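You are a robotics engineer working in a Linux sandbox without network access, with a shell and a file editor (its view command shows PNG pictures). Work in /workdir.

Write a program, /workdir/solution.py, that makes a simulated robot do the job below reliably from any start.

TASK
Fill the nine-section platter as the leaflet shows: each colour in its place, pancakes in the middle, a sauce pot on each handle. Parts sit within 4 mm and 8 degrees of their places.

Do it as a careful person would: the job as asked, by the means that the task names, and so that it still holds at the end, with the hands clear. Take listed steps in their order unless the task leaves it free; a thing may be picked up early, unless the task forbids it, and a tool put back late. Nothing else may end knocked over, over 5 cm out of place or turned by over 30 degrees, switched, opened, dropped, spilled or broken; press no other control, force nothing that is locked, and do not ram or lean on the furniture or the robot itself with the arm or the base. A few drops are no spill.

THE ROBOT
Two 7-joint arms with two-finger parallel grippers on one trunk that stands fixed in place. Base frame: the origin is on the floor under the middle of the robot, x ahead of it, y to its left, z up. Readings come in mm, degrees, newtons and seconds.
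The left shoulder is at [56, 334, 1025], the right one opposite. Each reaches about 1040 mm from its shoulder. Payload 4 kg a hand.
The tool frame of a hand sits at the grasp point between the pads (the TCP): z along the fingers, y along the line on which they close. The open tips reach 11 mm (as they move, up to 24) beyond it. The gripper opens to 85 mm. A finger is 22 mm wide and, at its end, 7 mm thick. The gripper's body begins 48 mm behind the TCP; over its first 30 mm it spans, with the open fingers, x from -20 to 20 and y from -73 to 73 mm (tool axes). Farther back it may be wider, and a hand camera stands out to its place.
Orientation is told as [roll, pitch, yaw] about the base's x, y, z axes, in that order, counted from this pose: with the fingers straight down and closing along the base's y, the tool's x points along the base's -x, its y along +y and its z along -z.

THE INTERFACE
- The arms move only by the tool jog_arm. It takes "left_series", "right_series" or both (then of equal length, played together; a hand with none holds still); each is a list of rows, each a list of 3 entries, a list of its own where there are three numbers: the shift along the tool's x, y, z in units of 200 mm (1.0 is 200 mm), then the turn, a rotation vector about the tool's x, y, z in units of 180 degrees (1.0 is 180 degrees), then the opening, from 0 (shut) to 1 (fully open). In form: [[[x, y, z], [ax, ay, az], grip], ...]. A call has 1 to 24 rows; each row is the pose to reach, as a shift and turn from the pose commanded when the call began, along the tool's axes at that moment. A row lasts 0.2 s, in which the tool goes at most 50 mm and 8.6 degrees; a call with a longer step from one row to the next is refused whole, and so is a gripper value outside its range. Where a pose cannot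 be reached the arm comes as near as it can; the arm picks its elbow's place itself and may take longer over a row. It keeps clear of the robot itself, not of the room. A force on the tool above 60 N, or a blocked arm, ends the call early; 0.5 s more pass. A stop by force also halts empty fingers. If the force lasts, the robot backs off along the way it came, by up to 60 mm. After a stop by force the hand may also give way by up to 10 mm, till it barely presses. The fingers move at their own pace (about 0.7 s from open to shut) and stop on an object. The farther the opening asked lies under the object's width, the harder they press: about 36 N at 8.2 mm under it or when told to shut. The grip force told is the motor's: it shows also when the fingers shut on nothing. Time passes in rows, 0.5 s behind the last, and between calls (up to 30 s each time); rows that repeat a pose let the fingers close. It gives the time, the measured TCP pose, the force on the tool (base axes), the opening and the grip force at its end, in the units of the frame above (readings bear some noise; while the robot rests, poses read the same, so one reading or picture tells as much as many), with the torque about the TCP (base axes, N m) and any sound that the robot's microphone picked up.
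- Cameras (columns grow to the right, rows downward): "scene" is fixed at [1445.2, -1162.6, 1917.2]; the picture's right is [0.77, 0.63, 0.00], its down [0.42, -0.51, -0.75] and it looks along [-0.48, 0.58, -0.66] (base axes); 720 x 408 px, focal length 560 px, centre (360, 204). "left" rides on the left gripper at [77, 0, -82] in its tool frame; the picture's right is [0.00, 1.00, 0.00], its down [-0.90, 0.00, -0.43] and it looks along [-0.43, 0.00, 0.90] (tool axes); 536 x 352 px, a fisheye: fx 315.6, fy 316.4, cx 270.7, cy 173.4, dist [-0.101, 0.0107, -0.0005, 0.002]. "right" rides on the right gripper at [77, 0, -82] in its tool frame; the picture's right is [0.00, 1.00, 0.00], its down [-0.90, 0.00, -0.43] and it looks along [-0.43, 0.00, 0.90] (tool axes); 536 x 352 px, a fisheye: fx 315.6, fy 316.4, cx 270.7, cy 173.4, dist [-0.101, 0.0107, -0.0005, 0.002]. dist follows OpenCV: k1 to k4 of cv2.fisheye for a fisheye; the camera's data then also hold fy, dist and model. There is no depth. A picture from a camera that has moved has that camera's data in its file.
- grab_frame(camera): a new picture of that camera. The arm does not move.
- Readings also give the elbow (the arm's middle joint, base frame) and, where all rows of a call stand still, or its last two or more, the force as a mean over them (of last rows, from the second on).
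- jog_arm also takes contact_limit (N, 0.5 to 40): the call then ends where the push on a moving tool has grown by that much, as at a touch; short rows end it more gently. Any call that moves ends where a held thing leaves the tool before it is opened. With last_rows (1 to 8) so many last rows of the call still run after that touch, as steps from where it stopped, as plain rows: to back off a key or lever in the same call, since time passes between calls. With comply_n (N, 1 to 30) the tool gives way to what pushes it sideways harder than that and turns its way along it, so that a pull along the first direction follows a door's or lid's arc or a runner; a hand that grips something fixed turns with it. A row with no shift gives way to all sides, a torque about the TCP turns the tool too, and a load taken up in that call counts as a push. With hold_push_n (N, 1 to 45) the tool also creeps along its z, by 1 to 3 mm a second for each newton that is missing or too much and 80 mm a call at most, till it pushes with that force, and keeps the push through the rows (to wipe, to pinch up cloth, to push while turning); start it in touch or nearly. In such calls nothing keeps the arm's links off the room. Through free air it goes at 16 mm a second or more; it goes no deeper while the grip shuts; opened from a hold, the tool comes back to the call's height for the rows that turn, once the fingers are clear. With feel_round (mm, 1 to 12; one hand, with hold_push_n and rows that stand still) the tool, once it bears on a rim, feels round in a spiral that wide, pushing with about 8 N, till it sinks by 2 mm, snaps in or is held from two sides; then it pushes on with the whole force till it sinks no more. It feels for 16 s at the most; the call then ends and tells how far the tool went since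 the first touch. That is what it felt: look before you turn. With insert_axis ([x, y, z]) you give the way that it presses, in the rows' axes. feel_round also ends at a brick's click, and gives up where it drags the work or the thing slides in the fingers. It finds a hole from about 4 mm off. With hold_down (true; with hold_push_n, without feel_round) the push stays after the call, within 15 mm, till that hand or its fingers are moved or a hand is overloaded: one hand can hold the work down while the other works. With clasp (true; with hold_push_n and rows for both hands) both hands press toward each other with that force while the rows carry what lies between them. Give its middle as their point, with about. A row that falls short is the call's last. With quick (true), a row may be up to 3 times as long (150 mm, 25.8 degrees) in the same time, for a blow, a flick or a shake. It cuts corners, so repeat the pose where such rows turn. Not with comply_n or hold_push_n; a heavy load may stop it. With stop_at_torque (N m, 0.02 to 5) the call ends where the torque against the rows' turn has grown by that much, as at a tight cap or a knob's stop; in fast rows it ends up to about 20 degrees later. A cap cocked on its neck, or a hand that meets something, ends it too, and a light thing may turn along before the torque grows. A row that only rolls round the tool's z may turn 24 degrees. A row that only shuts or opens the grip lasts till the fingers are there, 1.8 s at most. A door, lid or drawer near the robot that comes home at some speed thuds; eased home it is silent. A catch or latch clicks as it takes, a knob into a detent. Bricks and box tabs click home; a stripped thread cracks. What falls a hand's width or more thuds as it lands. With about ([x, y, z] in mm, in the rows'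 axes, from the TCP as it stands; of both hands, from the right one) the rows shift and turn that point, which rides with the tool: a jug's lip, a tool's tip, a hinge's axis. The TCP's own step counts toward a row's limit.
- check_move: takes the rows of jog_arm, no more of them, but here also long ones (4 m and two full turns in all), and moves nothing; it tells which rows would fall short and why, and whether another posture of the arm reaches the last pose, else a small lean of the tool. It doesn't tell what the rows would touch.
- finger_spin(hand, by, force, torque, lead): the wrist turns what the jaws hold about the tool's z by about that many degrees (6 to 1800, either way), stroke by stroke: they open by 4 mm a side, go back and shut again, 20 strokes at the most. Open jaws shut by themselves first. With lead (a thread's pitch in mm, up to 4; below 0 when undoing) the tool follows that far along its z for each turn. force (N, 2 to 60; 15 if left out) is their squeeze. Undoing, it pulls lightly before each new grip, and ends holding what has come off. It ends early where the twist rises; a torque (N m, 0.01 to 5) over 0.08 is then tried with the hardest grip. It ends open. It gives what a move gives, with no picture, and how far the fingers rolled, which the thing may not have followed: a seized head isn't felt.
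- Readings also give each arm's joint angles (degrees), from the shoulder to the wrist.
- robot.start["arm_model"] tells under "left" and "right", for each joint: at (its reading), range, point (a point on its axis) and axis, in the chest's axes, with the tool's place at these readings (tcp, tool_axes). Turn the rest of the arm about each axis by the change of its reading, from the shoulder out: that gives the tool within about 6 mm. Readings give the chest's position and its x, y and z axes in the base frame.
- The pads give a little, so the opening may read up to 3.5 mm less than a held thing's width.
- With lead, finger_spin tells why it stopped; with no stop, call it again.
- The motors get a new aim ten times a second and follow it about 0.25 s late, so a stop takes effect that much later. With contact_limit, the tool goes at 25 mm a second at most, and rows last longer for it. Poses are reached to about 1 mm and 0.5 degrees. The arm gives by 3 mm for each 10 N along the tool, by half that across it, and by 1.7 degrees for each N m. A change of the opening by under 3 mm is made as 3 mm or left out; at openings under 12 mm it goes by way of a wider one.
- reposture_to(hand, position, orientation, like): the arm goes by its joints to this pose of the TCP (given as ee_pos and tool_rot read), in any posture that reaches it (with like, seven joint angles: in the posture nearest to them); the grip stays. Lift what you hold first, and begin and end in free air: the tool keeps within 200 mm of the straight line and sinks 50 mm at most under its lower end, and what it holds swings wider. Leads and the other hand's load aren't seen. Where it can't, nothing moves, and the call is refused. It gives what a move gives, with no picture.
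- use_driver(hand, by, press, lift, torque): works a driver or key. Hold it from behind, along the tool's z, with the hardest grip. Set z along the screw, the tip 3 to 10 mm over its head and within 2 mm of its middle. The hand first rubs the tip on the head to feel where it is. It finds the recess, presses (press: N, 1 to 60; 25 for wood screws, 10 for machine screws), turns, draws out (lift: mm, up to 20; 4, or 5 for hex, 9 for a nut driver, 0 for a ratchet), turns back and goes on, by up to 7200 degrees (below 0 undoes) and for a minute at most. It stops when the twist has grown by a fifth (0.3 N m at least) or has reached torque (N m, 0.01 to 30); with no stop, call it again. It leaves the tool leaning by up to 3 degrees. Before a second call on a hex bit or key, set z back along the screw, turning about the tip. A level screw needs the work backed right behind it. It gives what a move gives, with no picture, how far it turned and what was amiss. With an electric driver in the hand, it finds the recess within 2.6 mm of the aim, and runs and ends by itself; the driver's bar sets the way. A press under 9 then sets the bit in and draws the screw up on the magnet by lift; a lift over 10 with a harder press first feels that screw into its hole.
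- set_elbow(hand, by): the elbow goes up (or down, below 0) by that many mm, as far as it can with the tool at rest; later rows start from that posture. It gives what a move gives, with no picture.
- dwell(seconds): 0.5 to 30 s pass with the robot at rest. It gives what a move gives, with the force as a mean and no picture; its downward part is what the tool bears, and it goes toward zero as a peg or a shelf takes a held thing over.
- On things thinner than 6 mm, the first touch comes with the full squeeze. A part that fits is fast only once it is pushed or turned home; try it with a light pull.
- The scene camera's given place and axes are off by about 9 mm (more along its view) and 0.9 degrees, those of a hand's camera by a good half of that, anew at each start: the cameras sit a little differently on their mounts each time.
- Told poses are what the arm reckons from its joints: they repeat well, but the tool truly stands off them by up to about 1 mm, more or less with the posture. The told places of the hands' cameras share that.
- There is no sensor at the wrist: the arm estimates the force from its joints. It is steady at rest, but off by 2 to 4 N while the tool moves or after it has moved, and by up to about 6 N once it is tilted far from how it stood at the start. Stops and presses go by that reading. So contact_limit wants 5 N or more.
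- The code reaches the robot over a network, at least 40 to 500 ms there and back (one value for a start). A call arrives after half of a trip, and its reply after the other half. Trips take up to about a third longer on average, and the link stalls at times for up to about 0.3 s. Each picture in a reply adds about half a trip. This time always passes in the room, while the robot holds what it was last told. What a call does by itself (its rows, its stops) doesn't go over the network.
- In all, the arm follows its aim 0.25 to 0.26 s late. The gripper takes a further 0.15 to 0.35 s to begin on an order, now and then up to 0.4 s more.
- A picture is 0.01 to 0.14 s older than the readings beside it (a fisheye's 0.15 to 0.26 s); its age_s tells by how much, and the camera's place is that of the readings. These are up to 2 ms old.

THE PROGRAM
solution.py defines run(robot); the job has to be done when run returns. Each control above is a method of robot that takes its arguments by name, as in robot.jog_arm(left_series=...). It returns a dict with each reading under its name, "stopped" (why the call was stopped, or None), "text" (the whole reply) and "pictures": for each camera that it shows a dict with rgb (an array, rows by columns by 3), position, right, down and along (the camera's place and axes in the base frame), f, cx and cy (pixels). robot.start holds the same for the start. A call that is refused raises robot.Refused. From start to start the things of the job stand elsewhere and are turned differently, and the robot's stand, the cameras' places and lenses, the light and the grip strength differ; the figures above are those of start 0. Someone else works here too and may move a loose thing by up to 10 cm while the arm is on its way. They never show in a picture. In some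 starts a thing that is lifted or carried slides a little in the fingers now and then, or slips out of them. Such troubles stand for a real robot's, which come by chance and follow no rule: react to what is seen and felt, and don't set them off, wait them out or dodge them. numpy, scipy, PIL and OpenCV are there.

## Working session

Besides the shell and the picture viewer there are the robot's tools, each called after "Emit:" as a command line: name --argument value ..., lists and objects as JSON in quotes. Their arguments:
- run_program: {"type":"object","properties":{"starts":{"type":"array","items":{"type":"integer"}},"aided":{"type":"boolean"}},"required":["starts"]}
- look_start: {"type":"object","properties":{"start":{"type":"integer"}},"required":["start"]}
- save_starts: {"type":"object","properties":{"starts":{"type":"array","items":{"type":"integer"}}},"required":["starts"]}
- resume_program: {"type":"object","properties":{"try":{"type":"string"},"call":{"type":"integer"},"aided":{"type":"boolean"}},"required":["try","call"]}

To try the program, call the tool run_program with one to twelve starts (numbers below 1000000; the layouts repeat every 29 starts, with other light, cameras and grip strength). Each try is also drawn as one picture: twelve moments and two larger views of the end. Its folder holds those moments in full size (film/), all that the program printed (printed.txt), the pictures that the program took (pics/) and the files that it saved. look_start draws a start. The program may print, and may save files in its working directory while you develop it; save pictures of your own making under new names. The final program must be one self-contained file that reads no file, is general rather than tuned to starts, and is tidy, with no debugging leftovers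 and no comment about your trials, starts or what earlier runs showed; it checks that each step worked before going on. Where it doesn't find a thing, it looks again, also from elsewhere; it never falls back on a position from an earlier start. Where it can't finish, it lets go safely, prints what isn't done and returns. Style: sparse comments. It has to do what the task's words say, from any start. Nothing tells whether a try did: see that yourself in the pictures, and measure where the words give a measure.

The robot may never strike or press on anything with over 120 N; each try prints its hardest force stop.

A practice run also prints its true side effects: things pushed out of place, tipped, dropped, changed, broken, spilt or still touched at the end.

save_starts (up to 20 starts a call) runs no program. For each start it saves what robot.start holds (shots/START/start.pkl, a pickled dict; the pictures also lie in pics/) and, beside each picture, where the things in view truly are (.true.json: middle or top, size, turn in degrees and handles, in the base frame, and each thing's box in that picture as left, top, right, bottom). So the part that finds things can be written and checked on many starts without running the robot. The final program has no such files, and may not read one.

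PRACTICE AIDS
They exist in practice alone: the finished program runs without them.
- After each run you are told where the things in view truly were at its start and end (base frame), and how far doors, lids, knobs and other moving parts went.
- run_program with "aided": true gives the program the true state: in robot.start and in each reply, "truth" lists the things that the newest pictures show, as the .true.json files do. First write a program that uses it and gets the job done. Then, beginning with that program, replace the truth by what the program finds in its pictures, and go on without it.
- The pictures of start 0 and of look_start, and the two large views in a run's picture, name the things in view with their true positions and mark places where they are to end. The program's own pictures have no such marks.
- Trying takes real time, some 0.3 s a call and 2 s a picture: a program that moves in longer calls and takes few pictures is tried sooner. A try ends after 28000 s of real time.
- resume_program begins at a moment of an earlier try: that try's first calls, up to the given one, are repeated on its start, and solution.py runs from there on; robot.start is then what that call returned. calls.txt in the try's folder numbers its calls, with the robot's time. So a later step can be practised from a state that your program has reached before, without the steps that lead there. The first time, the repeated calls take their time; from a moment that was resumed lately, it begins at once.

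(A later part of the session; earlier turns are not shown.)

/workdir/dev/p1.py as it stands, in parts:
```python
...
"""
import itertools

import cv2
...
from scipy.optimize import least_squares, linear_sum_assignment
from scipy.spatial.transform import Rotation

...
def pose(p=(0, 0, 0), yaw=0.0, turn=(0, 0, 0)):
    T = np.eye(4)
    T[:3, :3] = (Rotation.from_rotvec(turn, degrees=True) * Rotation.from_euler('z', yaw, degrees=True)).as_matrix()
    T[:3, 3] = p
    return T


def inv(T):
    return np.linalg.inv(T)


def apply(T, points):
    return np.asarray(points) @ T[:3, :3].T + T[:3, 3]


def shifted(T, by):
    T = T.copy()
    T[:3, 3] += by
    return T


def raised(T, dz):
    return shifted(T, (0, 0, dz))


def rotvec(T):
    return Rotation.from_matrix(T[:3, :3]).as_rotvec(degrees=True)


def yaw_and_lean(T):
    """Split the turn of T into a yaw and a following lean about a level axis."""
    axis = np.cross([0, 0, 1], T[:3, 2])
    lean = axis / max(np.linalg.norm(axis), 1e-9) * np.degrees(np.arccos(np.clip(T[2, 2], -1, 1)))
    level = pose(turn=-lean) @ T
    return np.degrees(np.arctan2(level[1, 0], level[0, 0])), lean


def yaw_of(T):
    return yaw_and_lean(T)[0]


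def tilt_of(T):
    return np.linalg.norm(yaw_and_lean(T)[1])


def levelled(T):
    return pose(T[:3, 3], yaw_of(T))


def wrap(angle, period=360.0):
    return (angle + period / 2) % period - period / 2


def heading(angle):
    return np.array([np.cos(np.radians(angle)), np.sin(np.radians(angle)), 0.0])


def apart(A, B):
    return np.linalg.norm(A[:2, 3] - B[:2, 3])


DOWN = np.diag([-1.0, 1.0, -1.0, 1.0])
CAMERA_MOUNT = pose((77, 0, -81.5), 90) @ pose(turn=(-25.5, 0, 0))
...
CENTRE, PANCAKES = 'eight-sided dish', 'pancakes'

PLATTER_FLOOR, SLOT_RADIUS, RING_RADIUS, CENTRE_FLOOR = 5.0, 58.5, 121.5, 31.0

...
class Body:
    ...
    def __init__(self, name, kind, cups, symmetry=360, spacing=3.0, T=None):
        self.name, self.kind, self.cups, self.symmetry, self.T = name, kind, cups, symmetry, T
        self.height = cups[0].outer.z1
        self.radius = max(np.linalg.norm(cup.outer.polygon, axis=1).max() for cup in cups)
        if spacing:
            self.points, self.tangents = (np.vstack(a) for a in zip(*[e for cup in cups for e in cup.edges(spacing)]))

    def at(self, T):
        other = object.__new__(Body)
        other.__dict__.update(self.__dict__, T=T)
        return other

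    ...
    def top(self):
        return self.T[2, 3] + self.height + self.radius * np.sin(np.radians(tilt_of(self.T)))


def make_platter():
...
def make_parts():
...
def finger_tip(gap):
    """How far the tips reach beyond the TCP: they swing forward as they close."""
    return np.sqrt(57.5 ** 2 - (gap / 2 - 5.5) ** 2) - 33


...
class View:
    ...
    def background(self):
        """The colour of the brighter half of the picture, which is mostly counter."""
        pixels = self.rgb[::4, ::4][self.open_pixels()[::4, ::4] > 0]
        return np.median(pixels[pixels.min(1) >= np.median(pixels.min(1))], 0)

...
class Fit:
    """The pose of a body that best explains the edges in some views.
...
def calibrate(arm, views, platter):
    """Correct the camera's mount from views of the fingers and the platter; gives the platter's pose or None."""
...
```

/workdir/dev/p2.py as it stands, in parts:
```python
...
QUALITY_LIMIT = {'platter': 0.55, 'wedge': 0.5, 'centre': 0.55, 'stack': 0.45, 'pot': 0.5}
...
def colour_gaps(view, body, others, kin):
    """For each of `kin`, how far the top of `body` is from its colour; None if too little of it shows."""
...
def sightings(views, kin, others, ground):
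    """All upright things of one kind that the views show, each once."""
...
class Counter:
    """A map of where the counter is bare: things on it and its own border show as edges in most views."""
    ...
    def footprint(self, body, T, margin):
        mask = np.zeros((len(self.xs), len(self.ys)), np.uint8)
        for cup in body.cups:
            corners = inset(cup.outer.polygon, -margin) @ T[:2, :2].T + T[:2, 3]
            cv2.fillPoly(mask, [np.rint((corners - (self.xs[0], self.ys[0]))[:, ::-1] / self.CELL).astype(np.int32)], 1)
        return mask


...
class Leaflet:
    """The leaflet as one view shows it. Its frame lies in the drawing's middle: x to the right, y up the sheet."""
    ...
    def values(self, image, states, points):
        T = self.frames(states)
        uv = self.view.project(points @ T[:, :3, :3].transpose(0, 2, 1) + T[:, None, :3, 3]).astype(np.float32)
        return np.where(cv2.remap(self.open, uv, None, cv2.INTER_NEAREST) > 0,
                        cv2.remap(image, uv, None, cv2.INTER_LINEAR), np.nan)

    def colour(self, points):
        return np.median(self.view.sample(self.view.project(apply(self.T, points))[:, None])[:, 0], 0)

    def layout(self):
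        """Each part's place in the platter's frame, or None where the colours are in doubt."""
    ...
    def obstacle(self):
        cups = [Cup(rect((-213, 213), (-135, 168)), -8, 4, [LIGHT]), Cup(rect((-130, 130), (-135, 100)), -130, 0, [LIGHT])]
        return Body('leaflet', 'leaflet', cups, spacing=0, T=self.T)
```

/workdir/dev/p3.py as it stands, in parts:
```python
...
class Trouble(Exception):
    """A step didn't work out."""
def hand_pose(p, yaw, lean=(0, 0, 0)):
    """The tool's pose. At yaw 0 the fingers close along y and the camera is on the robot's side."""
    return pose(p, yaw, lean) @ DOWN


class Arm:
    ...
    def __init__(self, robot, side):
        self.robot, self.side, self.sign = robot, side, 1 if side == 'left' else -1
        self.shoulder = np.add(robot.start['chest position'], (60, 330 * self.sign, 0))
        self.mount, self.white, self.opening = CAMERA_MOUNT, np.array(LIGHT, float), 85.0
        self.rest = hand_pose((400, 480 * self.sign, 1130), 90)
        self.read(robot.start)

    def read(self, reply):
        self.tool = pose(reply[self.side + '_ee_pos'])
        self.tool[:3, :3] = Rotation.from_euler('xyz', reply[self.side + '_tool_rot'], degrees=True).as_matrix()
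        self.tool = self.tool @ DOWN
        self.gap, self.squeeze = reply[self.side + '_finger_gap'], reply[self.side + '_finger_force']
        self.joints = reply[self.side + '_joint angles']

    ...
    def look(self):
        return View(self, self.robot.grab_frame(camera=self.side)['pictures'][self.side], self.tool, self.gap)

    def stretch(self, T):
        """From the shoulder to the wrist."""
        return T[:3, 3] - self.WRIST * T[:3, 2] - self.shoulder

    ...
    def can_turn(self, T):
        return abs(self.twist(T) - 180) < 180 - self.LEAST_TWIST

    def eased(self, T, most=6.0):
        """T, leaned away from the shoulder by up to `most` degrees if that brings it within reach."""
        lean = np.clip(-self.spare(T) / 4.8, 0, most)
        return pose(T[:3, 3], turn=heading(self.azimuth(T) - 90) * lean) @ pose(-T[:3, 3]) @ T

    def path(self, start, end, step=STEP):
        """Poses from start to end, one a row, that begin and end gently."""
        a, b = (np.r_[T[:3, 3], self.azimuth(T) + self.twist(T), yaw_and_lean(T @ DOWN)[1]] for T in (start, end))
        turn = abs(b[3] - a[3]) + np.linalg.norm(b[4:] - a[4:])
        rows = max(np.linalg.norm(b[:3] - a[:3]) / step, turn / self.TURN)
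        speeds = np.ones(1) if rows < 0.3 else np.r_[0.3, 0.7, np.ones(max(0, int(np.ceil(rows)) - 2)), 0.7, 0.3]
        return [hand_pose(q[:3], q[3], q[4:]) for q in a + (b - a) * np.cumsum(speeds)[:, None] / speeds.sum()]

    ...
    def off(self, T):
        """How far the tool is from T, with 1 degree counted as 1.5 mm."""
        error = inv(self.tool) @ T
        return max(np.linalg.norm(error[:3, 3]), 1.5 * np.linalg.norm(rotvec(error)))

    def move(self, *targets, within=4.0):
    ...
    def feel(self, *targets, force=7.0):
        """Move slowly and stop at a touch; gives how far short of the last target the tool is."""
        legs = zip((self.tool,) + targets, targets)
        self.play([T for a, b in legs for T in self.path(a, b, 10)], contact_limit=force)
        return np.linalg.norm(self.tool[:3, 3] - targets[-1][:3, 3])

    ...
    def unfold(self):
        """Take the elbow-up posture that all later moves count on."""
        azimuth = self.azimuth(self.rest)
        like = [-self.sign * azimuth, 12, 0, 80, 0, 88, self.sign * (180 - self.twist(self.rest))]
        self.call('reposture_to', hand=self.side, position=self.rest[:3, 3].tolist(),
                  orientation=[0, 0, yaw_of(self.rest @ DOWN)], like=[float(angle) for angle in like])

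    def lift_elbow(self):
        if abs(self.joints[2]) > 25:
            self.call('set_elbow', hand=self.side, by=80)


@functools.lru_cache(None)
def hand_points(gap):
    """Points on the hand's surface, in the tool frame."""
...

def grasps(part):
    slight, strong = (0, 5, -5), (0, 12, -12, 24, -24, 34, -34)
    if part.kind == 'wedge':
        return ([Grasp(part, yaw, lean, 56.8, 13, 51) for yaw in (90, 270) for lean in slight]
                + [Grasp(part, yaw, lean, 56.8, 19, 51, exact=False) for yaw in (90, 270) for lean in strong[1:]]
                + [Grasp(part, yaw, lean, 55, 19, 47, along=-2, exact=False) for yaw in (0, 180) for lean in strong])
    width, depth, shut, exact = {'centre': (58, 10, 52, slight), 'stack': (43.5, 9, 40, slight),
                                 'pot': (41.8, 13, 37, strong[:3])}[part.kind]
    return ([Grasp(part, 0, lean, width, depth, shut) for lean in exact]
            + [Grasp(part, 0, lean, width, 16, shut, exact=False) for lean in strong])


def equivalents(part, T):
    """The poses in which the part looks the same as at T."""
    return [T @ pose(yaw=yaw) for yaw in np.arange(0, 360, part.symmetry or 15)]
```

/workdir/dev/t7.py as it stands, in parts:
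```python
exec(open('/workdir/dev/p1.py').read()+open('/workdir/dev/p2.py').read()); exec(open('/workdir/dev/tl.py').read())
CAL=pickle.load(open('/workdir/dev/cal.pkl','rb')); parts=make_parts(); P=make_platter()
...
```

```bash
cd /workdir && cat > dev/p4.py <<'E'


# ---------------------------------------------------------------- what is where

class Scene:
    """What is known of the counter and the things on it. A part whose pose is None has not been found."""

    def __init__(self):
        self.parts, self.platter = make_parts(), make_platter()
        self.ground, self.back = COUNTER_HEIGHT, np.inf
        self.places = self.leaflet = self.counter = None

    def bodies(self, *but):
        return [b for b in (self.platter, *self.parts.values()) if b.T is not None and b not in but]

    def near(self, T, distance, *but):
        return [b for b in self.bodies(*but) if apart(b.T, T) < distance + b.radius]

    def goal(self, part):
        return self.platter.T @ self.places[part.name]

    def is_at(self, part, T):
        error = inv(T) @ part.T
        turn = abs(wrap(yaw_of(error), part.symmetry)) if part.symmetry else 0
        return np.hypot(*error[:2, 3]) < 3.2 and abs(error[2, 3]) < 3.5 and turn < 5.5 and tilt_of(error) < 4.5

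    def seated(self, part):
        return part.T is not None and self.is_at(part, self.goal(part))

    def rides(self, part):
        """Whether the part stands on the platter."""
        return part.T is not None and not part.held and self.platter.distance([part.T[:3, 3] * (1, 1, 0) + (
            0, 0, self.platter.T[2, 3] + 2)])[0] < 0

    def set_platter(self, T):
        if self.platter.T is not None:
            for part in filter(self.rides, self.parts.values()):
                part.T = T @ inv(self.platter.T) @ part.T
        self.platter.T = T

    def room(self, tool, gap, *but):
        """The least distance between the hand and anything else."""
        points = apply(tool, hand_points(round(gap)))
        room = min(points[:, 2].min() - self.ground + 8, self.back - points[:, 0].max())
        for body in self.near(tool, 150, *but):
            low = points[(points[:, 2] < body.top() + 10) & (np.hypot(*(points - body.T[:3, 3]).T[:2]) < body.radius + 12)]
            if len(low):
                room = min(room, body.distance(low).min())
        if self.leaflet is not None and apart(self.leaflet.T, tool) < 450:
            room = min(room, self.leaflet.distance(points).min() - 2)
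        return room

    def height_over(self, route, part):
        """How high the foot of a part has to be to pass along a route."""
        steps = np.vstack([np.linspace(a[:2, 3], b[:2, 3], 30) for a, b in zip(route, route[1:])])
        tops = [b.top() for b in self.bodies(part)
                if np.linalg.norm(steps - b.T[:2, 3], axis=1).min() < b.radius + part.radius + 5]
        return max(tops + [self.ground + 22]) + 14

    def measure(self, body, view, spread, frame=None):
        """Fit a body about where it is thought to be; None unless it shows clearly and has its colour."""
        others = self.near(body.T, body.radius + 120, body)
        fit = Fit(body, [view], others, spread, frame)
        if fit.quality < QUALITY_LIMIT[body.kind] or fit.count < 0.12 * len(body.points):
            return None
        if body.kind == 'wedge':
            gaps = colour_gaps(view, body.at(fit.T), others, self.kin(body))
            if gaps and gaps[body.name] > min(gaps.values()) + 0.25:
                return None
        return fit

    def kin(self, body):
        return [b for b in (self.platter, *self.parts.values()) if b.kind == body.kind]

    def confirm(self, part, view, slack=3.0):
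        """Update a part that is about where it was thought to be, standing or tilted."""
        level = self.measure(part, view, [slack, slack, 2.5, 0.4, 0.4, slack])
        if level is None or level.quality < 0.7:
            tilted = self.measure(part, view, [slack, slack, 4, 5, 5, slack])
            if tilted and tilted.quality > (level.quality if level else 0.5) + 0.12:
                level = tilted
        if level:
            part.T = level.T
        return level is not None

    def confirm_platter(self, view, slack=2.0):
        fit = self.measure(self.platter, view, [slack, slack, 1.5, 0.15, 0.15, 0.5 * slack])
        if fit:
            self.set_platter(levelled(fit.T))
        return fit is not None

    def find_platter(self, views):
        riders = [p for p in self.parts.values() if self.platter.T is not None and self.rides(p)]
        found = sightings(views, [self.platter], self.bodies(self.platter, *riders), self.ground)
        if found:
            T = levelled(max(found, key=lambda s: s.quality).T)
            if self.platter.T is not None and abs(wrap(yaw_of(T) - yaw_of(self.platter.T))) > 90:
                T = T @ pose(yaw=180)
            self.set_platter(T)
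        return bool(found)

    def find(self, parts, views):
        """Search the views for parts; gives those that were not found."""
        missing = list(parts)
        for kind in ('wedge', 'centre', 'pot', 'stack'):
            wanted = [p for p in parts if p.kind == kind]
            if not wanted:
                continue
            known = self.bodies(*missing)
            found = [s for s in sightings(views, self.kin(wanted[0]), known, self.ground + 3)
                     if all(apart(s.T, b.T) > 30 for b in known if b is not self.platter)]
            cost = np.array([[s.gaps[p.name] + 1 - s.quality for s in found] for p in wanted]).reshape(len(wanted), -1)
            for i, k in zip(*linear_sum_assignment(np.minimum(cost, 1.2))):
                gaps = found[k].gaps
                if cost[i, k] < 1.2 and gaps[wanted[i].name] < min(gaps.values()) + 0.08:
                    wanted[i].T = found[k].T
                    missing.remove(wanted[i])
        self.back = max([b.T[0, 3] + 105 for b in self.bodies()] + [self.back if self.back < np.inf else 0])
        return missing

    def taken(self, *but):
        """The counter's map with the loose things where they are now."""
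        taken = self.counter.taken.copy()
        for body in self.bodies(*but):
            taken |= self.counter.footprint(body, body.T, 2) > 0
        return taken

    def free_spots(self, part):
        """Points on the bare counter with room for a hand, those near the part and the platter first."""
        room = cv2.distanceTransform((~self.taken(part)).astype(np.uint8), cv2.DIST_L2, 5) * Counter.CELL
        i, j = (np.array(np.nonzero(room[::12, ::12] > 62)) * 12)
        spots = np.c_[self.counter.xs[i], self.counter.ys[j], np.full(len(i), self.ground)]
        way = sum(np.linalg.norm(spots - b.T[:3, 3], axis=1) for b in (part, self.platter))
        return spots[np.argsort(way)]

    def platter_routes(self):
        """Shifts of the platter over the bare counter, the cost of each, and a function that gives a route."""
        counter, T, n = self.counter, self.platter.T, 61
        taken = self.taken(self.platter, *filter(self.rides, self.parts.values())).astype(np.float32)
        i, j = np.rint((T[:2, 3] - (counter.xs[0], counter.ys[0])) / counter.CELL).astype(int)
        overlap = 0
        for margin, weight in ((3, 0.5), (16, 0.01)):
            shape = np.pad(counter.footprint(self.platter, T, margin), 90)[i:i + 181, j:j + 181].astype(np.float32)
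            overlap = overlap + weight * np.pad(cv2.filter2D(taken, -1, shape), 150, constant_values=1e4)
        toll = 1 + np.maximum(overlap[i:i + 301:5, j:j + 301:5].ravel(), 0)
        cells = np.stack(np.unravel_index(np.arange(n * n), (n, n)), 1) - n // 2
        a, b = cKDTree(cells).query_pairs(2.3, output_type='ndarray').T
        length = 10 * np.linalg.norm(cells[a] - cells[b], axis=1)
        graph = csr_matrix((length * (toll[a] + toll[b]) / 2, (a, b)), (n * n, n * n))
        cost, before = dijkstra(graph, False, n * n // 2, return_predecessors=True)

        def route(k):
            chain = [k]
            while before[chain[-1]] >= 0:
                chain.append(before[chain[-1]])
            return cv2.approxPolyDP(10 * cells[chain[::-1]].astype(np.float32), 5, False)[1:, 0]

        return 10.0 * cells, cost, route


# ---------------------------------------------------------------- the job

class Job:
    HOVER, TRIES = 65.0, 7
    SURVEY = {'right': [(680, -270), (665, -80), (520, -90)], 'left': [(520, 210), (665, 110), (690, 320), (670, 520)]}
    WAY_IN = {'wedge': [[(5, 0, 38)], [(5, 0, 20.5)], [(-1.5, 0, 20.5), (-1.5, 0, 0.7)], [(0.8, 0, -0.2)]],
              'centre': [[(0, 0, 38)], [(0, 0, -0.5)]], 'stack': [[(0, 0, 19)], [(0, 0, 0.2)]],
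              'pot': [[(0, 0, 15)], [(0, 0, -0.5)]]}

    def __init__(self, robot):
        self.right, self.left = self.arms = Arm(robot, 'right'), Arm(robot, 'left')
        self.scene, self.home, self.slid = Scene(), None, False
        self.tries = collections.Counter()

    # ---- getting about

    def route(self, arm, start, end):
        """Poses that lead from start to end, round the leaflet if need be."""
        def turned(T, p):
            return arm.eased(hand_pose(p, yaw_of(T @ DOWN), yaw_and_lean(T @ DOWN)[1]))

        middle = (start[:3, 3] + end[:3, 3]) / 2
        routes = [[end]]
        for p in (middle, middle + (-60, 90, 0), (470, middle[1], middle[2]), middle + (-60, -90, 0)):
            routes.append([turned(start, p), turned(end, p), end])
        least = min(10, *(self.scene.room(T, arm.opening, *self.scene.bodies()) - 1.5 for T in (start, end)))
        rooms = []
        for route in routes:
            poses = [T for a, b in zip([start] + route, route) for T in arm.path(a, b, 25)]
            if all(arm.can_turn(T) for T in route[:-1]):
                rooms.append((min(self.scene.room(T, arm.opening, *self.scene.bodies()) for T in poses), route))
                if rooms[-1][0] >= least:
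                    return route
        room, route = max(rooms, key=lambda option: option[0])
        if room < 0:
            raise Trouble('there is no free way for the hand')
        return route

    def travel(self, arm, target):
        """Take an empty hand to a pose above everything."""
        for other in self.arms:
            if other is not arm and other.off(other.rest) > 20:
                other.move(*self.route(other, other.tool, other.rest))
        arm.lift_elbow()
        arm.move(*self.route(arm, arm.tool, target))

    def rise(self, arm):
        """Up and away from what the fingers are round."""
        height = max(self.scene.ground + 110 - arm.tool[2, 3], 0)
        if height > 5:
            arm.move(arm.eased(raised(arm.tool, min(height, 22))), arm.eased(raised(arm.tool, height)))

    def nearest_arm(self, T):
        return min(self.arms, key=lambda arm: np.linalg.norm(T[:2, 3] - arm.shoulder[:2]))

    def views_of(self, T, arm=None, height=170, twists=(180, 90, 270)):
        """Pictures from above a place, each with the hand turned another way."""
        arm = arm or self.nearest_arm(T)
        out = T[:3, 3] - arm.shoulder
        azimuth, distance = np.degrees(np.arctan2(out[1], out[0])), np.clip(np.hypot(*out[:2]), 380, 660)
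        p = arm.shoulder * (1, 1, 0) + distance * heading(azimuth) + (0, 0, self.scene.ground + height)
        arm.opening = 85.0
        for twist in twists:
            poses = (arm.eased(hand_pose(p + by, azimuth + twist)) for by in ((0, 0, 0), (-30, 50, 0), (-90, 90, 0)))
            tool = next((tool for tool in poses if self.scene.room(tool, 85) > 8), None)
            if tool is not None:
                self.travel(arm, tool)
                yield arm.look()

    # ---- looking round

    def read_leaflet(self):
        for arm, y in ((self.right, -650), (self.right, -480), (self.right, -790), (self.right, -250),
                       (self.left, 150), (self.left, 420), (self.left, 680)):
            self.travel(arm, hand_pose((425, y, self.scene.ground + 285), 0 if arm.can_turn(
                hand_pose((425, y, 0), 0)) else 30, (0, -45, 0)))
            leaflet = Leaflet(arm.look(), self.scene.ground)
            self.scene.places = leaflet.layout() if leaflet.quality > 0.75 else None
            if self.scene.places:
                self.scene.leaflet = leaflet.obstacle()
                return leaflet.view
        raise Trouble('the leaflet could not be read')

    def sweep(self, yaw, shift=0):
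        views = []
        for arm in self.arms:
            arm.opening = 85.0
            for x, y in self.SURVEY[arm.side]:
                tool = hand_pose((x + shift, y, self.scene.ground + 190), yaw)
                if self.scene.room(tool, 85) > 8:
                    self.travel(arm, tool)
                    views.append(arm.look())
        return views

    def tune(self, arm):
        """Calibrate an arm's camera over the platter; gives the pictures."""
        for height in (130, 170):
            views = list(self.views_of(self.scene.platter.T, arm, height, (270, 180, 90)))
            T = calibrate(arm, views, self.scene.platter)
            if T is not None:
                self.scene.set_platter(T)
                arm.tuned_afar = apart(views[0].tool, T) > 60
                return views
            self.scene.find_platter(views)
        raise Trouble(f'the {arm.side} camera could not be calibrated')

    def survey(self):
        scene = self.scene
        leaflet_view = self.read_leaflet()
        views = []
        for yaw, shift in ((180, 0), (120, -40), (240, -80)):
            views += self.sweep(yaw, shift)
            for arm in self.arms:
                arm.white = np.median([view.background() for view in views if view.arm is arm], 0)
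            if scene.find_platter(views):
                break
        else:
            raise Trouble('the platter was not found')
        views += self.tune(self.left) + self.tune(self.right)
        self.home, scene.ground = scene.platter.T, scene.platter.T[2, 3]
        scene.leaflet = Leaflet(leaflet_view, scene.ground).obstacle()
        scene.counter = Counter(views, scene.ground, scene.platter)
        missing = scene.find(list(scene.parts.values()), views)
        for yaw, shift in ((240, -20), (120, -60)):
            if missing:
                missing = scene.find(missing, self.sweep(yaw, shift))

    def search(self, part):
        """Look for a part round where it was, then all over the counter."""
        scene = self.scene
        for view in self.views_of(part.T) if part.T is not None else ():
            if scene.confirm(part, view) or not scene.find([part], [view]):
                return
        for yaw, shift in ((180, 0), (120, -70), (240, -30)):
            if not scene.find([part], self.sweep(yaw, shift)):
                return
        part.T = None
        raise Trouble(f'{part.name}: not found')

    def search_platter(self):
        scene = self.scene
        for view in self.views_of(scene.platter.T, height=190):
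            if scene.confirm_platter(view) or (scene.find_platter([view]) and scene.confirm_platter(view)):
                return
        if not scene.find_platter(self.sweep(180)):
            raise Trouble('the platter was not found')

    def inspect(self):
        """Measure every part on the platter anew."""
        scene = self.scene
        self.search_platter()
        unseen = list(filter(scene.rides, scene.parts.values()))
        for view in self.views_of(scene.platter.T, height=150, twists=(180, 90, 270, 135)):
            if scene.confirm_platter(view):
                unseen = [part for part in unseen if not (scene.confirm(part, view, 1.5) and scene.seated(part))]
            if not unseen:
                break
        for part in filter(scene.seated, unseen):
            self.search(part)

    # ---- planning

    def stance(self, arm, part, grasp, poses, gap, seat=False):
        """The cost of holding the part at the best of `poses`, and that pose. To seat it, the hand can't lean."""
        options = []
        for T in poses:
            tool = T @ grasp.T
            spare = arm.spare(raised(tool, 48)) if seat else min(arm.spare(tool) + 12, arm.spare(raised(tool, 70)) + 28)
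            if spare > 0 and arm.can_turn(tool):
                options.append((0.3 * max(0, 40 - spare) + ((arm.twist(tool) - 180) / 90) ** 4, T))
        best = (np.inf, None)
        for strain, T in sorted(options, key=lambda option: option[0]):
            if strain < best[0]:
                tool = arm.eased(T @ grasp.T)
                room = min(self.scene.room(raised(tool, dz), gap, part) for dz in (0, self.HOVER))
                if room > (0 if seat else 1.2) and strain + 2 * max(0, 7 - room) < best[0]:
                    best = (strain + 2 * max(0, 7 - room), T)
        return best

    def holds(self, part, poses, seat=False):
        """(cost, arm, grasp, pose) for each way to hold the part at one of `poses`, the best first."""
        found = []
        for arm, grasp in itertools.product(self.arms, grasps(part)):
            if grasp.exact or not seat:
                cost, T = self.stance(arm, part, grasp, poses, grasp.loose if seat else grasp.wide, seat)
                if T is not None:
                    found.append((cost + grasp.cost, arm, grasp, T))
        return sorted(found, key=lambda hold: hold[0])

    def spot_for(self, part, arm, grasp, endings):
        """A pose on the bare counter that the grasp can bring the part to, and one of `endings` take it from."""
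        for spot in self.scene.free_spots(part)[:150]:
            for yaw in range(0, 360, 30):
                T = pose(spot, yaw)
                if (abs(arm.twist(T @ grasp.T) - 180) < 130 and self.stance(arm, part, grasp, [T], grasp.wide, True)[0] < 8
                        and (not endings or any(self.stance(a, part, g, equivalents(part, T), g.wide)[0] < 8
                                                for _, a, g, _ in endings[:4]))):
                    return T
        return None

    def plan(self, part):
        """Arm, grasp, the part's pose, and its place in the platter's frame or else a spot to take it anew from."""
        picks = self.holds(part, equivalents(part, part.T))
        endings = self.holds(part, equivalents(part, self.scene.goal(part)), seat=True)
        direct = [(a + b, arm, grasp, start, end) for a, arm, grasp, start in picks
                  for b, other, same, end in endings if other is arm and same is grasp]
        if direct:
            _, arm, grasp, start, end = min(direct, key=lambda option: option[0])
            return arm, grasp, start, inv(self.scene.platter.T) @ end, None
        for _, arm, grasp, start in picks[:6] if endings else ():
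            spot = self.spot_for(part, arm, grasp, endings)
            if spot is not None:
                return arm, grasp, start, None, spot
        raise Trouble(f'{part.name}: no way to take it to its place')

    # ---- handling parts

    def take(self, arm, part, grasp):
        """Grip a part; False if it has to be planned anew."""
        scene, planned = self.scene, part.T
        arm.opening = grasp.wide
        self.travel(arm, arm.eased(raised(planned @ grasp.T, self.HOVER)))
        view = arm.look()
        if not scene.confirm(part, view):
            if scene.rides(part):
                self.search_platter()
            if scene.find([part], [view]):
                self.search(part)
            return False
        scene.find([b for b in scene.near(part.T, 70, part, scene.platter)
                    if not scene.rides(b) and not scene.confirm(b, view)], [view])
        tool = arm.eased(part.T @ grasp.T, 3)
        if apart(planned, part.T) > 15 or scene.room(tool, grasp.wide, part) < 0.5:
            return False
        arm.move(arm.eased(shifted(tool, 28 * part.T[:3, 2])), within=1.5)
        if arm.feel(tool) > 2.5:
            raise Trouble(f'{part.name}: the fingers met something')
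        if not scene.confirm(part, arm.look(), 1.5):
            raise Trouble(f'{part.name}: not between the fingers')
        tool = arm.eased(part.T @ grasp.T, 3)
        if arm.off(tool) > 0.8:
            arm.feel(tool)
        arm.grip(grasp.shut)
        part.held, part.grip = True, inv(part.T) @ arm.tool
        if abs(arm.gap - grasp.width) > 4.5:
            part.held = False
            raise Trouble(f'{part.name}: the grip missed')
        return True

    def carry(self, arm, part, grasp, to):
        """Bring a held part above a pose and measure how it sits in the fingers; gives the picture."""
        scene, end = self.scene, to @ part.grip
        try:
            low = shifted(end, (0, 0, arm.tool[2, 3] - end[2, 3]))
            route = self.route(arm, raised(arm.tool, 45), raised(low, 45))
            foot = scene.height_over([arm.tool] + route, part)
            up = arm.eased(raised(arm.tool, max(0, foot - 2 * part.T[2, 3] + part.top() - part.height)))
            if arm.off(up) > 4 and arm.feel(up, force=15) > 4:
                raise Trouble(f'{part.name}: it did not come up')
            arm.move(*self.route(arm, arm.tool, arm.eased(raised(end, foot - to[2, 3]))))
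        finally:
            part.T = arm.tool @ inv(part.grip)
            part.held = arm.gap > grasp.shut + 1.5 or (part.kind == 'stack' and arm.squeeze > 1)
        view = arm.look()
        fits = [scene.measure(part, view, spread, arm.tool)
                for spread in ([1.5, 0.7, 1.5, 0.7, 0.7, 0.9], [3.5, 1.0, 5, 1, 6, 1.5])]
        fit = fits[1] if fits[1] and (not fits[0] or fits[1].quality > fits[0].quality + 0.06) else fits[0]
        if fit is None or not part.held:
            raise Trouble(f'{part.name}: it is not in the fingers as it was')
        part.T, part.grip = fit.T, inv(fit.T) @ arm.tool
        return view

    def let_go(self, arm, part, grasp):
        part.T, part.held = arm.tool @ inv(part.grip), False
        arm.grip(max(grasp.loose, arm.gap + 6))
        self.rise(arm)

    def set_down(self, arm, part, grasp, spot):
        self.carry(arm, part, grasp, spot)
        arm.move(arm.eased(raised(spot @ part.grip, 10)))
        arm.feel(arm.eased(raised(spot @ part.grip, 0 if part.kind == 'stack' else -3)), force=6)
        self.let_go(arm, part, grasp)
        part.T = pose((*part.T[:2, 3], spot[2, 3]), yaw_of(part.T))

    def insert(self, arm, part, grasp, place):
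        """Lower a held part into its place on the platter."""
        scene, way = self.scene, self.WAY_IN[part.kind]
        for _ in range(4):
            aim = scene.platter.T @ place @ pose(way[0][0]) 
            if arm.spare(aim @ part.grip) < -4 or not arm.can_turn(aim @ part.grip):
                raise Trouble(f'{part.name}: its place is out of reach')
            view = self.carry(arm, part, grasp, aim)
            if not scene.confirm_platter(view) and not (scene.find_platter([view]) and scene.confirm_platter(view)):
                raise Trouble('the platter is not where it was')
            goal = scene.platter.T @ place
            if apart(goal @ pose(way[0][0]), part.T) > 6:
                continue
            if scene.room(goal @ part.grip, grasp.loose, part) < -0.8:
                raise Trouble(f'{part.name}: it sits askew in the fingers')
            legs = [[goal @ pose(offset) @ part.grip for offset in leg] for leg in way]
            arm.move(legs[0][0], within=0.6)
            if all(arm.feel(*leg) < 2.5 for leg in legs[1:]):
                self.let_go(arm, part, grasp)
                part.T = pose((*part.T[:2, 3], goal[2, 3]), yaw_of(part.T))
                view = arm.look()
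                if not (scene.confirm_platter(view) and scene.confirm(part, view, 1.5)):
                    self.inspect()
                return
            part.T = arm.tool @ inv(part.grip)
        raise Trouble(f'{part.name}: it did not go in')

    def transfer(self, part):
        """Take a part one step on: to its place, or to where it can be gripped better."""
        scene = self.scene
        if part.T is None:
            self.search(part)
        self.fetch_platter()
        arm, grasp, part.T, place, spot = self.plan(part)
        try:
            if self.take(arm, part, grasp):
                if spot is None:
                    self.insert(arm, part, grasp, place)
                else:
                    self.set_down(arm, part, grasp, spot)
        except Trouble:
            self.recover(arm, part, grasp)
            raise

    def recover(self, arm, part, grasp):
        """Put down what the hand still holds, free the hand and look at the platter."""
        scene = self.scene
        try:
            if part.held:
                part.T = arm.tool @ inv(part.grip)
                spot = self.spot_for(part, arm, grasp, [])
                if spot is not None:
                    self.set_down(arm, part, grasp, spot)
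        finally:
            if part.held:
                arm.feel(raised(arm.tool, scene.ground - 3 - (arm.tool @ inv(part.grip))[2, 3]), force=6)
                self.let_go(arm, part, grasp)
            arm.grip(max(arm.opening, grasp.loose))
            self.rise(arm)
        self.search_platter()

    # ---- sliding the platter

    def fetch_platter(self):
        """Slide the platter to where the arms reach the empty places, if they don't as it stands."""
        scene = self.scene
        empty = not any(map(scene.rides, scene.parts.values()))
        todo = [part for part in scene.parts.values() if part.T is not None and not scene.seated(part)]

        def bother(T, shifts, margin):
            total = np.zeros(len(shifts))
            for part in todo:
                tool = T @ scene.places[part.name] @ pose((0, 0, part.height + 56)) @ DOWN
                spare = {arm: arm.REACH - np.linalg.norm(arm.stretch(tool) + np.c_[shifts, 0 * shifts[:, 0]], axis=1)
                         + (40 if part.kind == 'pot' else 0) for arm in self.arms}
                total += 150 * (spare[self.nearest_arm(part.T)] < margin) + 3000 * (np.maximum(*spare.values()) < margin)
            return total

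        turns = [scene.platter.T @ pose(yaw=yaw) for yaw in (0, 180)[:1 + empty]]
        here = [bother(T, np.zeros((1, 2)), 5)[0] for T in turns]
        scene.platter.T = turns[np.argmin(here)]
        if min(here) < (1 if empty else 400):
            return
        shifts, cost, route = scene.platter_routes()
        totals = np.array([cost + bother(T, shifts, 18) for T in turns])
        turn, k = np.unravel_index(totals.argmin(), totals.shape)
        if totals.min() < min(here) and shifts[k].any():
            scene.platter.T = turns[turn]
            self.slide_platter([shifted(turns[turn], (*by, 0)) for by in route(k)])
            for arm in self.arms:
                if arm.tuned_afar and empty:
                    self.tune(arm)

    def return_platter(self):
        scene = self.scene
        shifts, cost, route = scene.platter_routes()
        k = np.argmin(cost + 6 * np.linalg.norm(scene.platter.T[:2, 3] + shifts - self.home[:2, 3], axis=1))
        yaw = yaw_of(scene.platter.T) + wrap(yaw_of(self.home) - yaw_of(scene.platter.T), 180)
        if shifts[k].any():
            self.slide_platter([pose(scene.platter.T[:3, 3] + (*by, 0), yaw) for by in route(k)])

    def slide_platter(self, route):
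        """Grip a handle by its edges and slide the platter through some poses."""
        scene, start, options = self.scene, self.scene.platter.T, []
        for arm, end, yaw, lean in itertools.product(self.arms, (0, 180), (0, 180), (0, 8, -8)):
            grip = (pose(yaw=end) @ pose((130, 0, 1.0 + 0.12 * abs(lean)), yaw) @ pose(turn=(0, lean, 0)) @ DOWN
                    @ pose((0, 0, -finger_tip(60))))
            tools = [T @ grip for T in [start] + route]
            spare = min(arm.spare(tool) for tool in tools)
            if spare > 3 and all(arm.can_turn(tool) and abs(arm.twist(tool) - arm.twist(tools[0])) < 90 for tool in tools):
                room = min(scene.room(raised(tool, 10), 72, *filter(scene.rides, scene.parts.values()), scene.platter)
                           for tool in tools)
                options.append((abs(lean) + 0.3 * max(0, 40 - spare) + 3 * max(0, 10 - room)
                                + ((arm.twist(tools[0]) - 180) / 90) ** 4, arm, grip))
        if not options:
            raise Trouble('no handle of the platter is within reach')
        _, arm, grip = min(options, key=lambda option: option[0])
        arm.opening = 72.0
        self.travel(arm, arm.eased(raised(start @ grip, 95)))
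        if not scene.confirm_platter(arm.look(), 3):
            self.search_platter()
            raise Trouble('the platter was not where it had been')
        try:
            arm.move(arm.eased(raised(scene.platter.T @ grip, 25)), within=1.5)
            if arm.feel(scene.platter.T @ grip) > 3:
                raise Trouble('the fingers met something beside the handle')
            arm.grip(48)
            if not 50 < arm.gap < 63:
                raise Trouble('the grip missed the handle')
            self.slid, grip = True, inv(scene.platter.T) @ arm.tool
            for T in route:
                short = arm.feel(raised(T @ grip, 0.6), force=18)
                scene.set_platter(pose((*(arm.tool @ inv(grip))[:2, 3], start[2, 3]), yaw_of(arm.tool @ inv(grip))))
                if short > 8:
                    raise Trouble('the platter met something')
        finally:
            arm.grip(72)
            self.rise(arm)
            if not scene.confirm_platter(arm.look(), 5):
                self.search_platter()

    # ---- all of it

    def next_part(self):
        """The colours first, the nearest of them ahead, then the middle, then the sauces."""
        scene = self.scene
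        for kind in ('wedge', 'centre', 'stack', 'pot'):
            waiting = [part for part in scene.parts.values()
                       if part.kind == kind and not scene.seated(part) and self.tries[part.name] < self.TRIES]
            if waiting and (kind != 'stack' or scene.seated(scene.parts[CENTRE])):
                return min(waiting, key=lambda part: (np.inf, 0) if part.T is None else (
                    self.nearest_arm(part.T) is self.left, apart(part.T, scene.platter.T)))
        return None

    def astray(self):
        T = self.scene.platter.T
        return self.slid and (apart(T, self.home) > 25 or abs(wrap(yaw_of(T) - yaw_of(self.home), 180)) > 12)

    def fill(self):
        checked = True
        while True:
            part = self.next_part()
            try:
                if not checked and (part is None or part.kind == 'centre'):
                    checked = True
                    self.inspect()
                elif part is not None:
                    self.tries[part.name] += 1
                    checked = False
                    self.transfer(part)
                elif self.astray() and self.tries['platter'] < 4:
                    self.tries['platter'] += 1
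                    checked = False
                    self.return_platter()
                else:
                    return
            except Trouble as trouble:
                print(trouble)

    def finish(self):
        for arm in self.arms:
            try:
                self.rise(arm)
                arm.opening = 85.0
                arm.move(*self.route(arm, arm.tool, arm.rest))
            except Trouble as trouble:
                print(trouble)
        scene = self.scene
        undone = [name for name, part in scene.parts.items() if scene.places is None or not scene.seated(part)]
        if undone:
            print('Not in place:', ', '.join(undone))
        if self.astray():
            print('The platter is not back where it stood.')
        if not undone:
            print('The platter is filled.')


def run(robot):
    job = Job(robot)
    try:
        for arm in job.arms:
            arm.unfold()
        job.survey()
        job.fill()
    except Trouble as trouble:
        print(trouble)
    job.finish()
E
python3 - <<'E'
s=open('/workdir/dev/p1.py').read()
s=s.replace("import itertools\n","import collections\nimport functools\nimport itertools\n")
s=s.replace("from scipy.spatial.transform import Rotation","from scipy.sparse import csr_matrix\nfrom scipy.sparse.csgraph import dijkstra\nfrom scipy.spatial import cKDTree\nfrom scipy.spatial.transform import Rotation")
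s=s.replace("PLATTER_FLOOR, SLOT_RADIUS","COUNTER_HEIGHT = 850.0\nPLATTER_FLOOR, SLOT_RADIUS")
s=s.replace("        self.height = cups[0].outer.z1\n","        self.height, self.held, self.grip = cups[0].outer.z1, False, None\n")
open('/workdir/dev/p1.py','w').write(s)
s=open('/workdir/dev/p3.py').read()
s=s.replace("def grasps(part):","@functools.lru_cache(None)\ndef grasps(part):")
s=s.replace("        self.rest = hand_pose((400, 480 * self.sign, 1130), 90)\n","        self.rest, self.tuned_afar = hand_pose((400, 480 * self.sign, 1140), 90), True\n")
open('/workdir/dev/p3.py','w').write(s)
E
cat > dev/dbg.py <<'E'


# ======== development logging (not part of the final program)
import pickle as _pk, time as _time, traceback as _tb
np.set_printoptions(precision=1, suppress=True, linewidth=200)
_LOG = {'views': [], 'fits': []}; _F = open('trace.txt', 'w'); _N = [0, 0.0]
def _t(*a): print('%3d %5.0f' % tuple(_N), *a, file=_F, flush=True)
def _p(T): return 'None' if T is None else '(%.1f %.1f %.1f|%.1f t%.1f)' % (*T[:3, 3], yaw_of(T), tilt_of(T))
def _wrap(cls, name, after=None, before=None):
    f = getattr(cls, name)
    def g(self, *a, **k):
        if before: before(self, *a, **k)
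        r = f(self, *a, **k)
        if after: after(r, self, *a, **k)
        return r
    setattr(cls, name, g)
_read = Arm.read
def _r(self, reply): _read(self, reply); self.force = reply[self.side + '_ft_force']; _N[1] = reply['time_s']; self.text = reply.get('text', '')
Arm.read = _r
def _call(r, self, control, **k):
    _N[0] += 1
    snd = [l for l in self.text.split('\n') if 'sound' in l.lower()]
    _t('   ', self.side[0], control[:3], k.get('contact_limit', ''), _p(self.tool @ DOWN), 'gap', self.gap, self.squeeze, 'F', self.force, 'j3', self.joints[2], 'j7', self.joints[6], r or '', *snd)
_wrap(Arm, 'call', _call)
def _look(v, self):
    _N[0] += 1; v.n = _N[0]; _t('    look', self.side[0], v.n)
    _LOG['views'].append(dict(n=v.n, side=self.side, tool=v.tool, gap=v.gap, focal=v.focal, centre=v.centre, lens=v.lens))
_wrap(Arm, 'look', _look)
_fit = Fit.__init__; _LAST = [None]
def _f(self, *a, **k): _fit(self, *a, **k); _LAST[0] = self
Fit.__init__ = _f
def _meas(r, self, body, view, spread, frame=None):
    f = _LAST[0]; d = inv(body.T) @ f.T
    _t('      fit', body.name, 'HELD' if body.held else '', 'OK' if r else 'FAIL', 'q%.2f n%d' % (f.quality, f.count), 'd', d[:3, 3], rotvec(d), _p(f.T))
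    _LOG['fits'].append(dict(n=view.n, name=body.name, T0=body.T, T=f.T, spread=spread, frame=frame, q=f.quality, count=f.count, ok=bool(r), held=body.held, mount=view.arm.mount, white=view.arm.white, others={b.name: b.T for b in self.bodies(body)}))
_wrap(Scene, 'measure', _meas)
_wrap(Scene, 'find', lambda r, s, parts, views: parts and _t('  find', [(p.name, _p(p.T)) for p in parts if p not in r], 'MISSING', [p.name for p in r]))
_wrap(Scene, 'find_platter', lambda r, s, views: _t('  find_platter', r, _p(s.platter.T)))
_wrap(Job, 'tune', lambda r, s, arm: (_LOG.__setitem__(arm.side, (arm.mount, arm.white)), _t('  tuned', arm.side, arm.mount[:3, 3] - CAMERA_MOUNT[:3, 3], rotvec(arm.mount @ inv(CAMERA_MOUNT)), _p(s.scene.platter.T))))
_wrap(Job, 'plan', lambda r, s, part: _t('PLAN', part.name, r[0].side, 'exact' if r[1].exact else 'rough', _p(r[1].T @ DOWN), 'from', _p(r[2]), 'spot', _p(r[4]), 'cpu %.0f' % _time.process_time()))
_wrap(Job, 'slide_platter', None, lambda s, route: _t('SLIDE', _p(s.scene.platter.T), [_p(T) for T in route]))
for _n in ('inspect', 'search', 'search_platter', 'recover', 'set_down'):
    _wrap(Job, _n, None, lambda s, *a, _n=_n: _t(_n.upper()))
def _err(s, part):
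    if part.T is None: return 'None'
    e = inv(s.scene.goal(part)) @ part.T
    return '%s %s %.1f' % (part.name[:9], e[:3, 3], wrap(yaw_of(e), part.symmetry) if part.symmetry else 0)
_wrap(Job, 'insert', lambda r, s, arm, part, *a: _t('PLACED', _err(s, part), s.scene.seated(part)))
_wrap(Job, 'inspect', lambda r, s: _t('INSPECTED', [_err(s, p) for p in s.scene.parts.values() if s.scene.rides(p)]))
def _tr(self, *a): Exception.__init__(self, *a); _t('TROUBLE', *a)
Trouble.__init__ = _tr
_run = run
def run(robot):
    try: _run(robot)
    except Exception: _t(_tb.format_exc()); print(_tb.format_exc())
    finally: _t('END cpu %.0f' % _time.process_time()); _pk.dump(_LOG, open('log.pkl', 'wb'))
E
cat > dev/mk.sh <<'E'
#!/bin/sh
cd /workdir; cat dev/p1.py dev/p2.py dev/p3.py dev/p4.py > solution.py
[ "$1" = final ] || cat dev/dbg.py >> solution.py
python3 -m py_compile solution.py && (python3 -m pyflakes solution.py 2>/dev/null; wc -l solution.py)
E
chmod +x dev/mk.sh; dev/mk.sh
```

```text
1584 solution.py
```

Emit:
run_program --starts '[116]'

```text
start 116: the program ran to its end; ended at 1296 s after 688 calls; force stops 0; side effects: none; picture: runs/008_start116/film.png
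truly, at the start (base frame, mm): lacquer platter middle [607.0, 65.0, 861.0], turned -171.0 degrees; cucumber dish middle [739.0, -315.0, 871.0], turned 92.0 degrees; egg yolk dish middle [653.0, -315.0, 871.0], turned -89.0 degrees; beef dish middle [653.0, -220.0, 871.0], turned -90.0 degrees; egg white dish middle [736.0, 474.0, 871.0], turned 89.0 degrees; red pepper dish middle [739.0, -410.0, 871.0], turned -87.0 degrees; mushroom dish middle [653.0, -410.0, 871.0], turned -94.0 degrees; carrot dish middle [650.0, 475.0, 871.0], turned 92.0 degrees; red cabbage dish middle [739.0, -220.0, 871.0], turned -90.0 degrees; eight-sided dish middle [742.0, 279.0, 877.0], turned -90.0 degrees; pancake stack middle [706.0, 348.0, 867.0], turned 87.0 degrees; mustard pot middle [639.0, 308.0, 868.0], turned 80.0 degrees; soy sauce pot middle [641.0, 377.0, 868.0], turned -176.0 degrees; small green tray middle [696.0, -315.0, 856.0], turned -90.0 degrees; middle island drawer middle [564.0, -150.0, 713.0], slid to 0.0 (shut 0.0, open 359.0)
truly, at the end (base frame, mm): lacquer platter middle [567.0, 15.0, 861.0], turned -172.0 degrees; cucumber dish middle [558.0, 74.0, 872.0], turned 8.0 degrees; egg yolk dish middle [520.0, 50.0, 872.0], turned 53.0 degrees; beef dish middle [508.0, 8.0, 872.0], turned 98.0 degrees; egg white dish middle [531.0, -32.0, 872.0], turned 144.0 degrees; red pepper dish middle [537.0, -148.0, 867.0], turned -90.0 degrees; mushroom dish middle [614.0, -20.0, 872.0], turned -127.0 degrees; carrot dish middle [650.0, 475.0, 871.0], turned 92.0 degrees; red cabbage dish middle [603.0, 62.0, 872.0], turned -36.0 degrees; eight-sided dish middle [567.0, 16.0, 878.0], turned 53.0 degrees; pancake stack middle [566.0, 15.0, 898.0], turned 36.0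 degrees; mustard pot middle [446.0, -3.0, 870.0], turned -77.0 degrees; soy sauce pot middle [729.0, 140.0, 865.0], turned -140.0 degrees; leaflet middle [673.0, -689.0, 983.0], turned -89.0 degrees; small cream tray middle [692.0, 379.0, 856.0], turned -90.0 degrees; small green tray middle [696.0, -315.0, 856.0], turned -90.0 degrees
truly, parts that move: middle island drawer slides from 0 (shut) to 359 (open) mm: 0 at the start, 0 to 0 on the way, 0 at the end; right island drawer slides from 0 (shut) to 359 (open) mm: 0 at the start, 0 to 0 on the way, 0 at the end; kitchen scale tare button slides from 0 (shut) to 2 (open) mm: -0 at the start, -0 to -0 on the way, -0 at the end; camping stove knob turns from 0 (shut) to 150 (open) degrees: 0 at the start, 0 to 0 on the way, 0 at the end; canister lever turns from 0 (shut) to 45 (open) degrees: 0 at the start, 0 to 0 on the way, 0 at the end; left island drawer slides from 0 (shut) to 359 (open) mm: 0 at the start, 0 to 0 on the way, 0 at the end; rice cooker cook button slides from 0 (shut) to 3 (open) mm: -0 at the start, -0 to -0 on the way, -0 at the end; rice cooker cancel button slides from 0 (shut) to 3 (open) mm: -0 at the start, -0 to -0 on the way, -0 at the end
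egg yolk: it did not come up
the platter is not where it was
red pepper: it did not come up
the platter is not where it was
the right arm did not arrive: stopped in row 5 (right hand): the held thing left the tool; the commanded pose is now the measured one
the platter is not where it was
egg white: it is not in the fingers as it was
egg white: it is not in the fingers as it was
egg white: not between the fingers
egg white: not between the fingers
egg white: not between the fingers
eight-sided dish: it is not in the fingers as it was
the platter is not where it was
the platter is not where it was
the platter is not where it was
the platter is not where it was
the platter is not where it was
the platter is not where it was
the platter is not where it was
the platter is not where it was
the platter was not where it had been
the platter was not where it had been
the platter was not where it had been
the platter was not where it had been
Not in place: carrot, red pepper, soy
The platter is not back where it stood.
```

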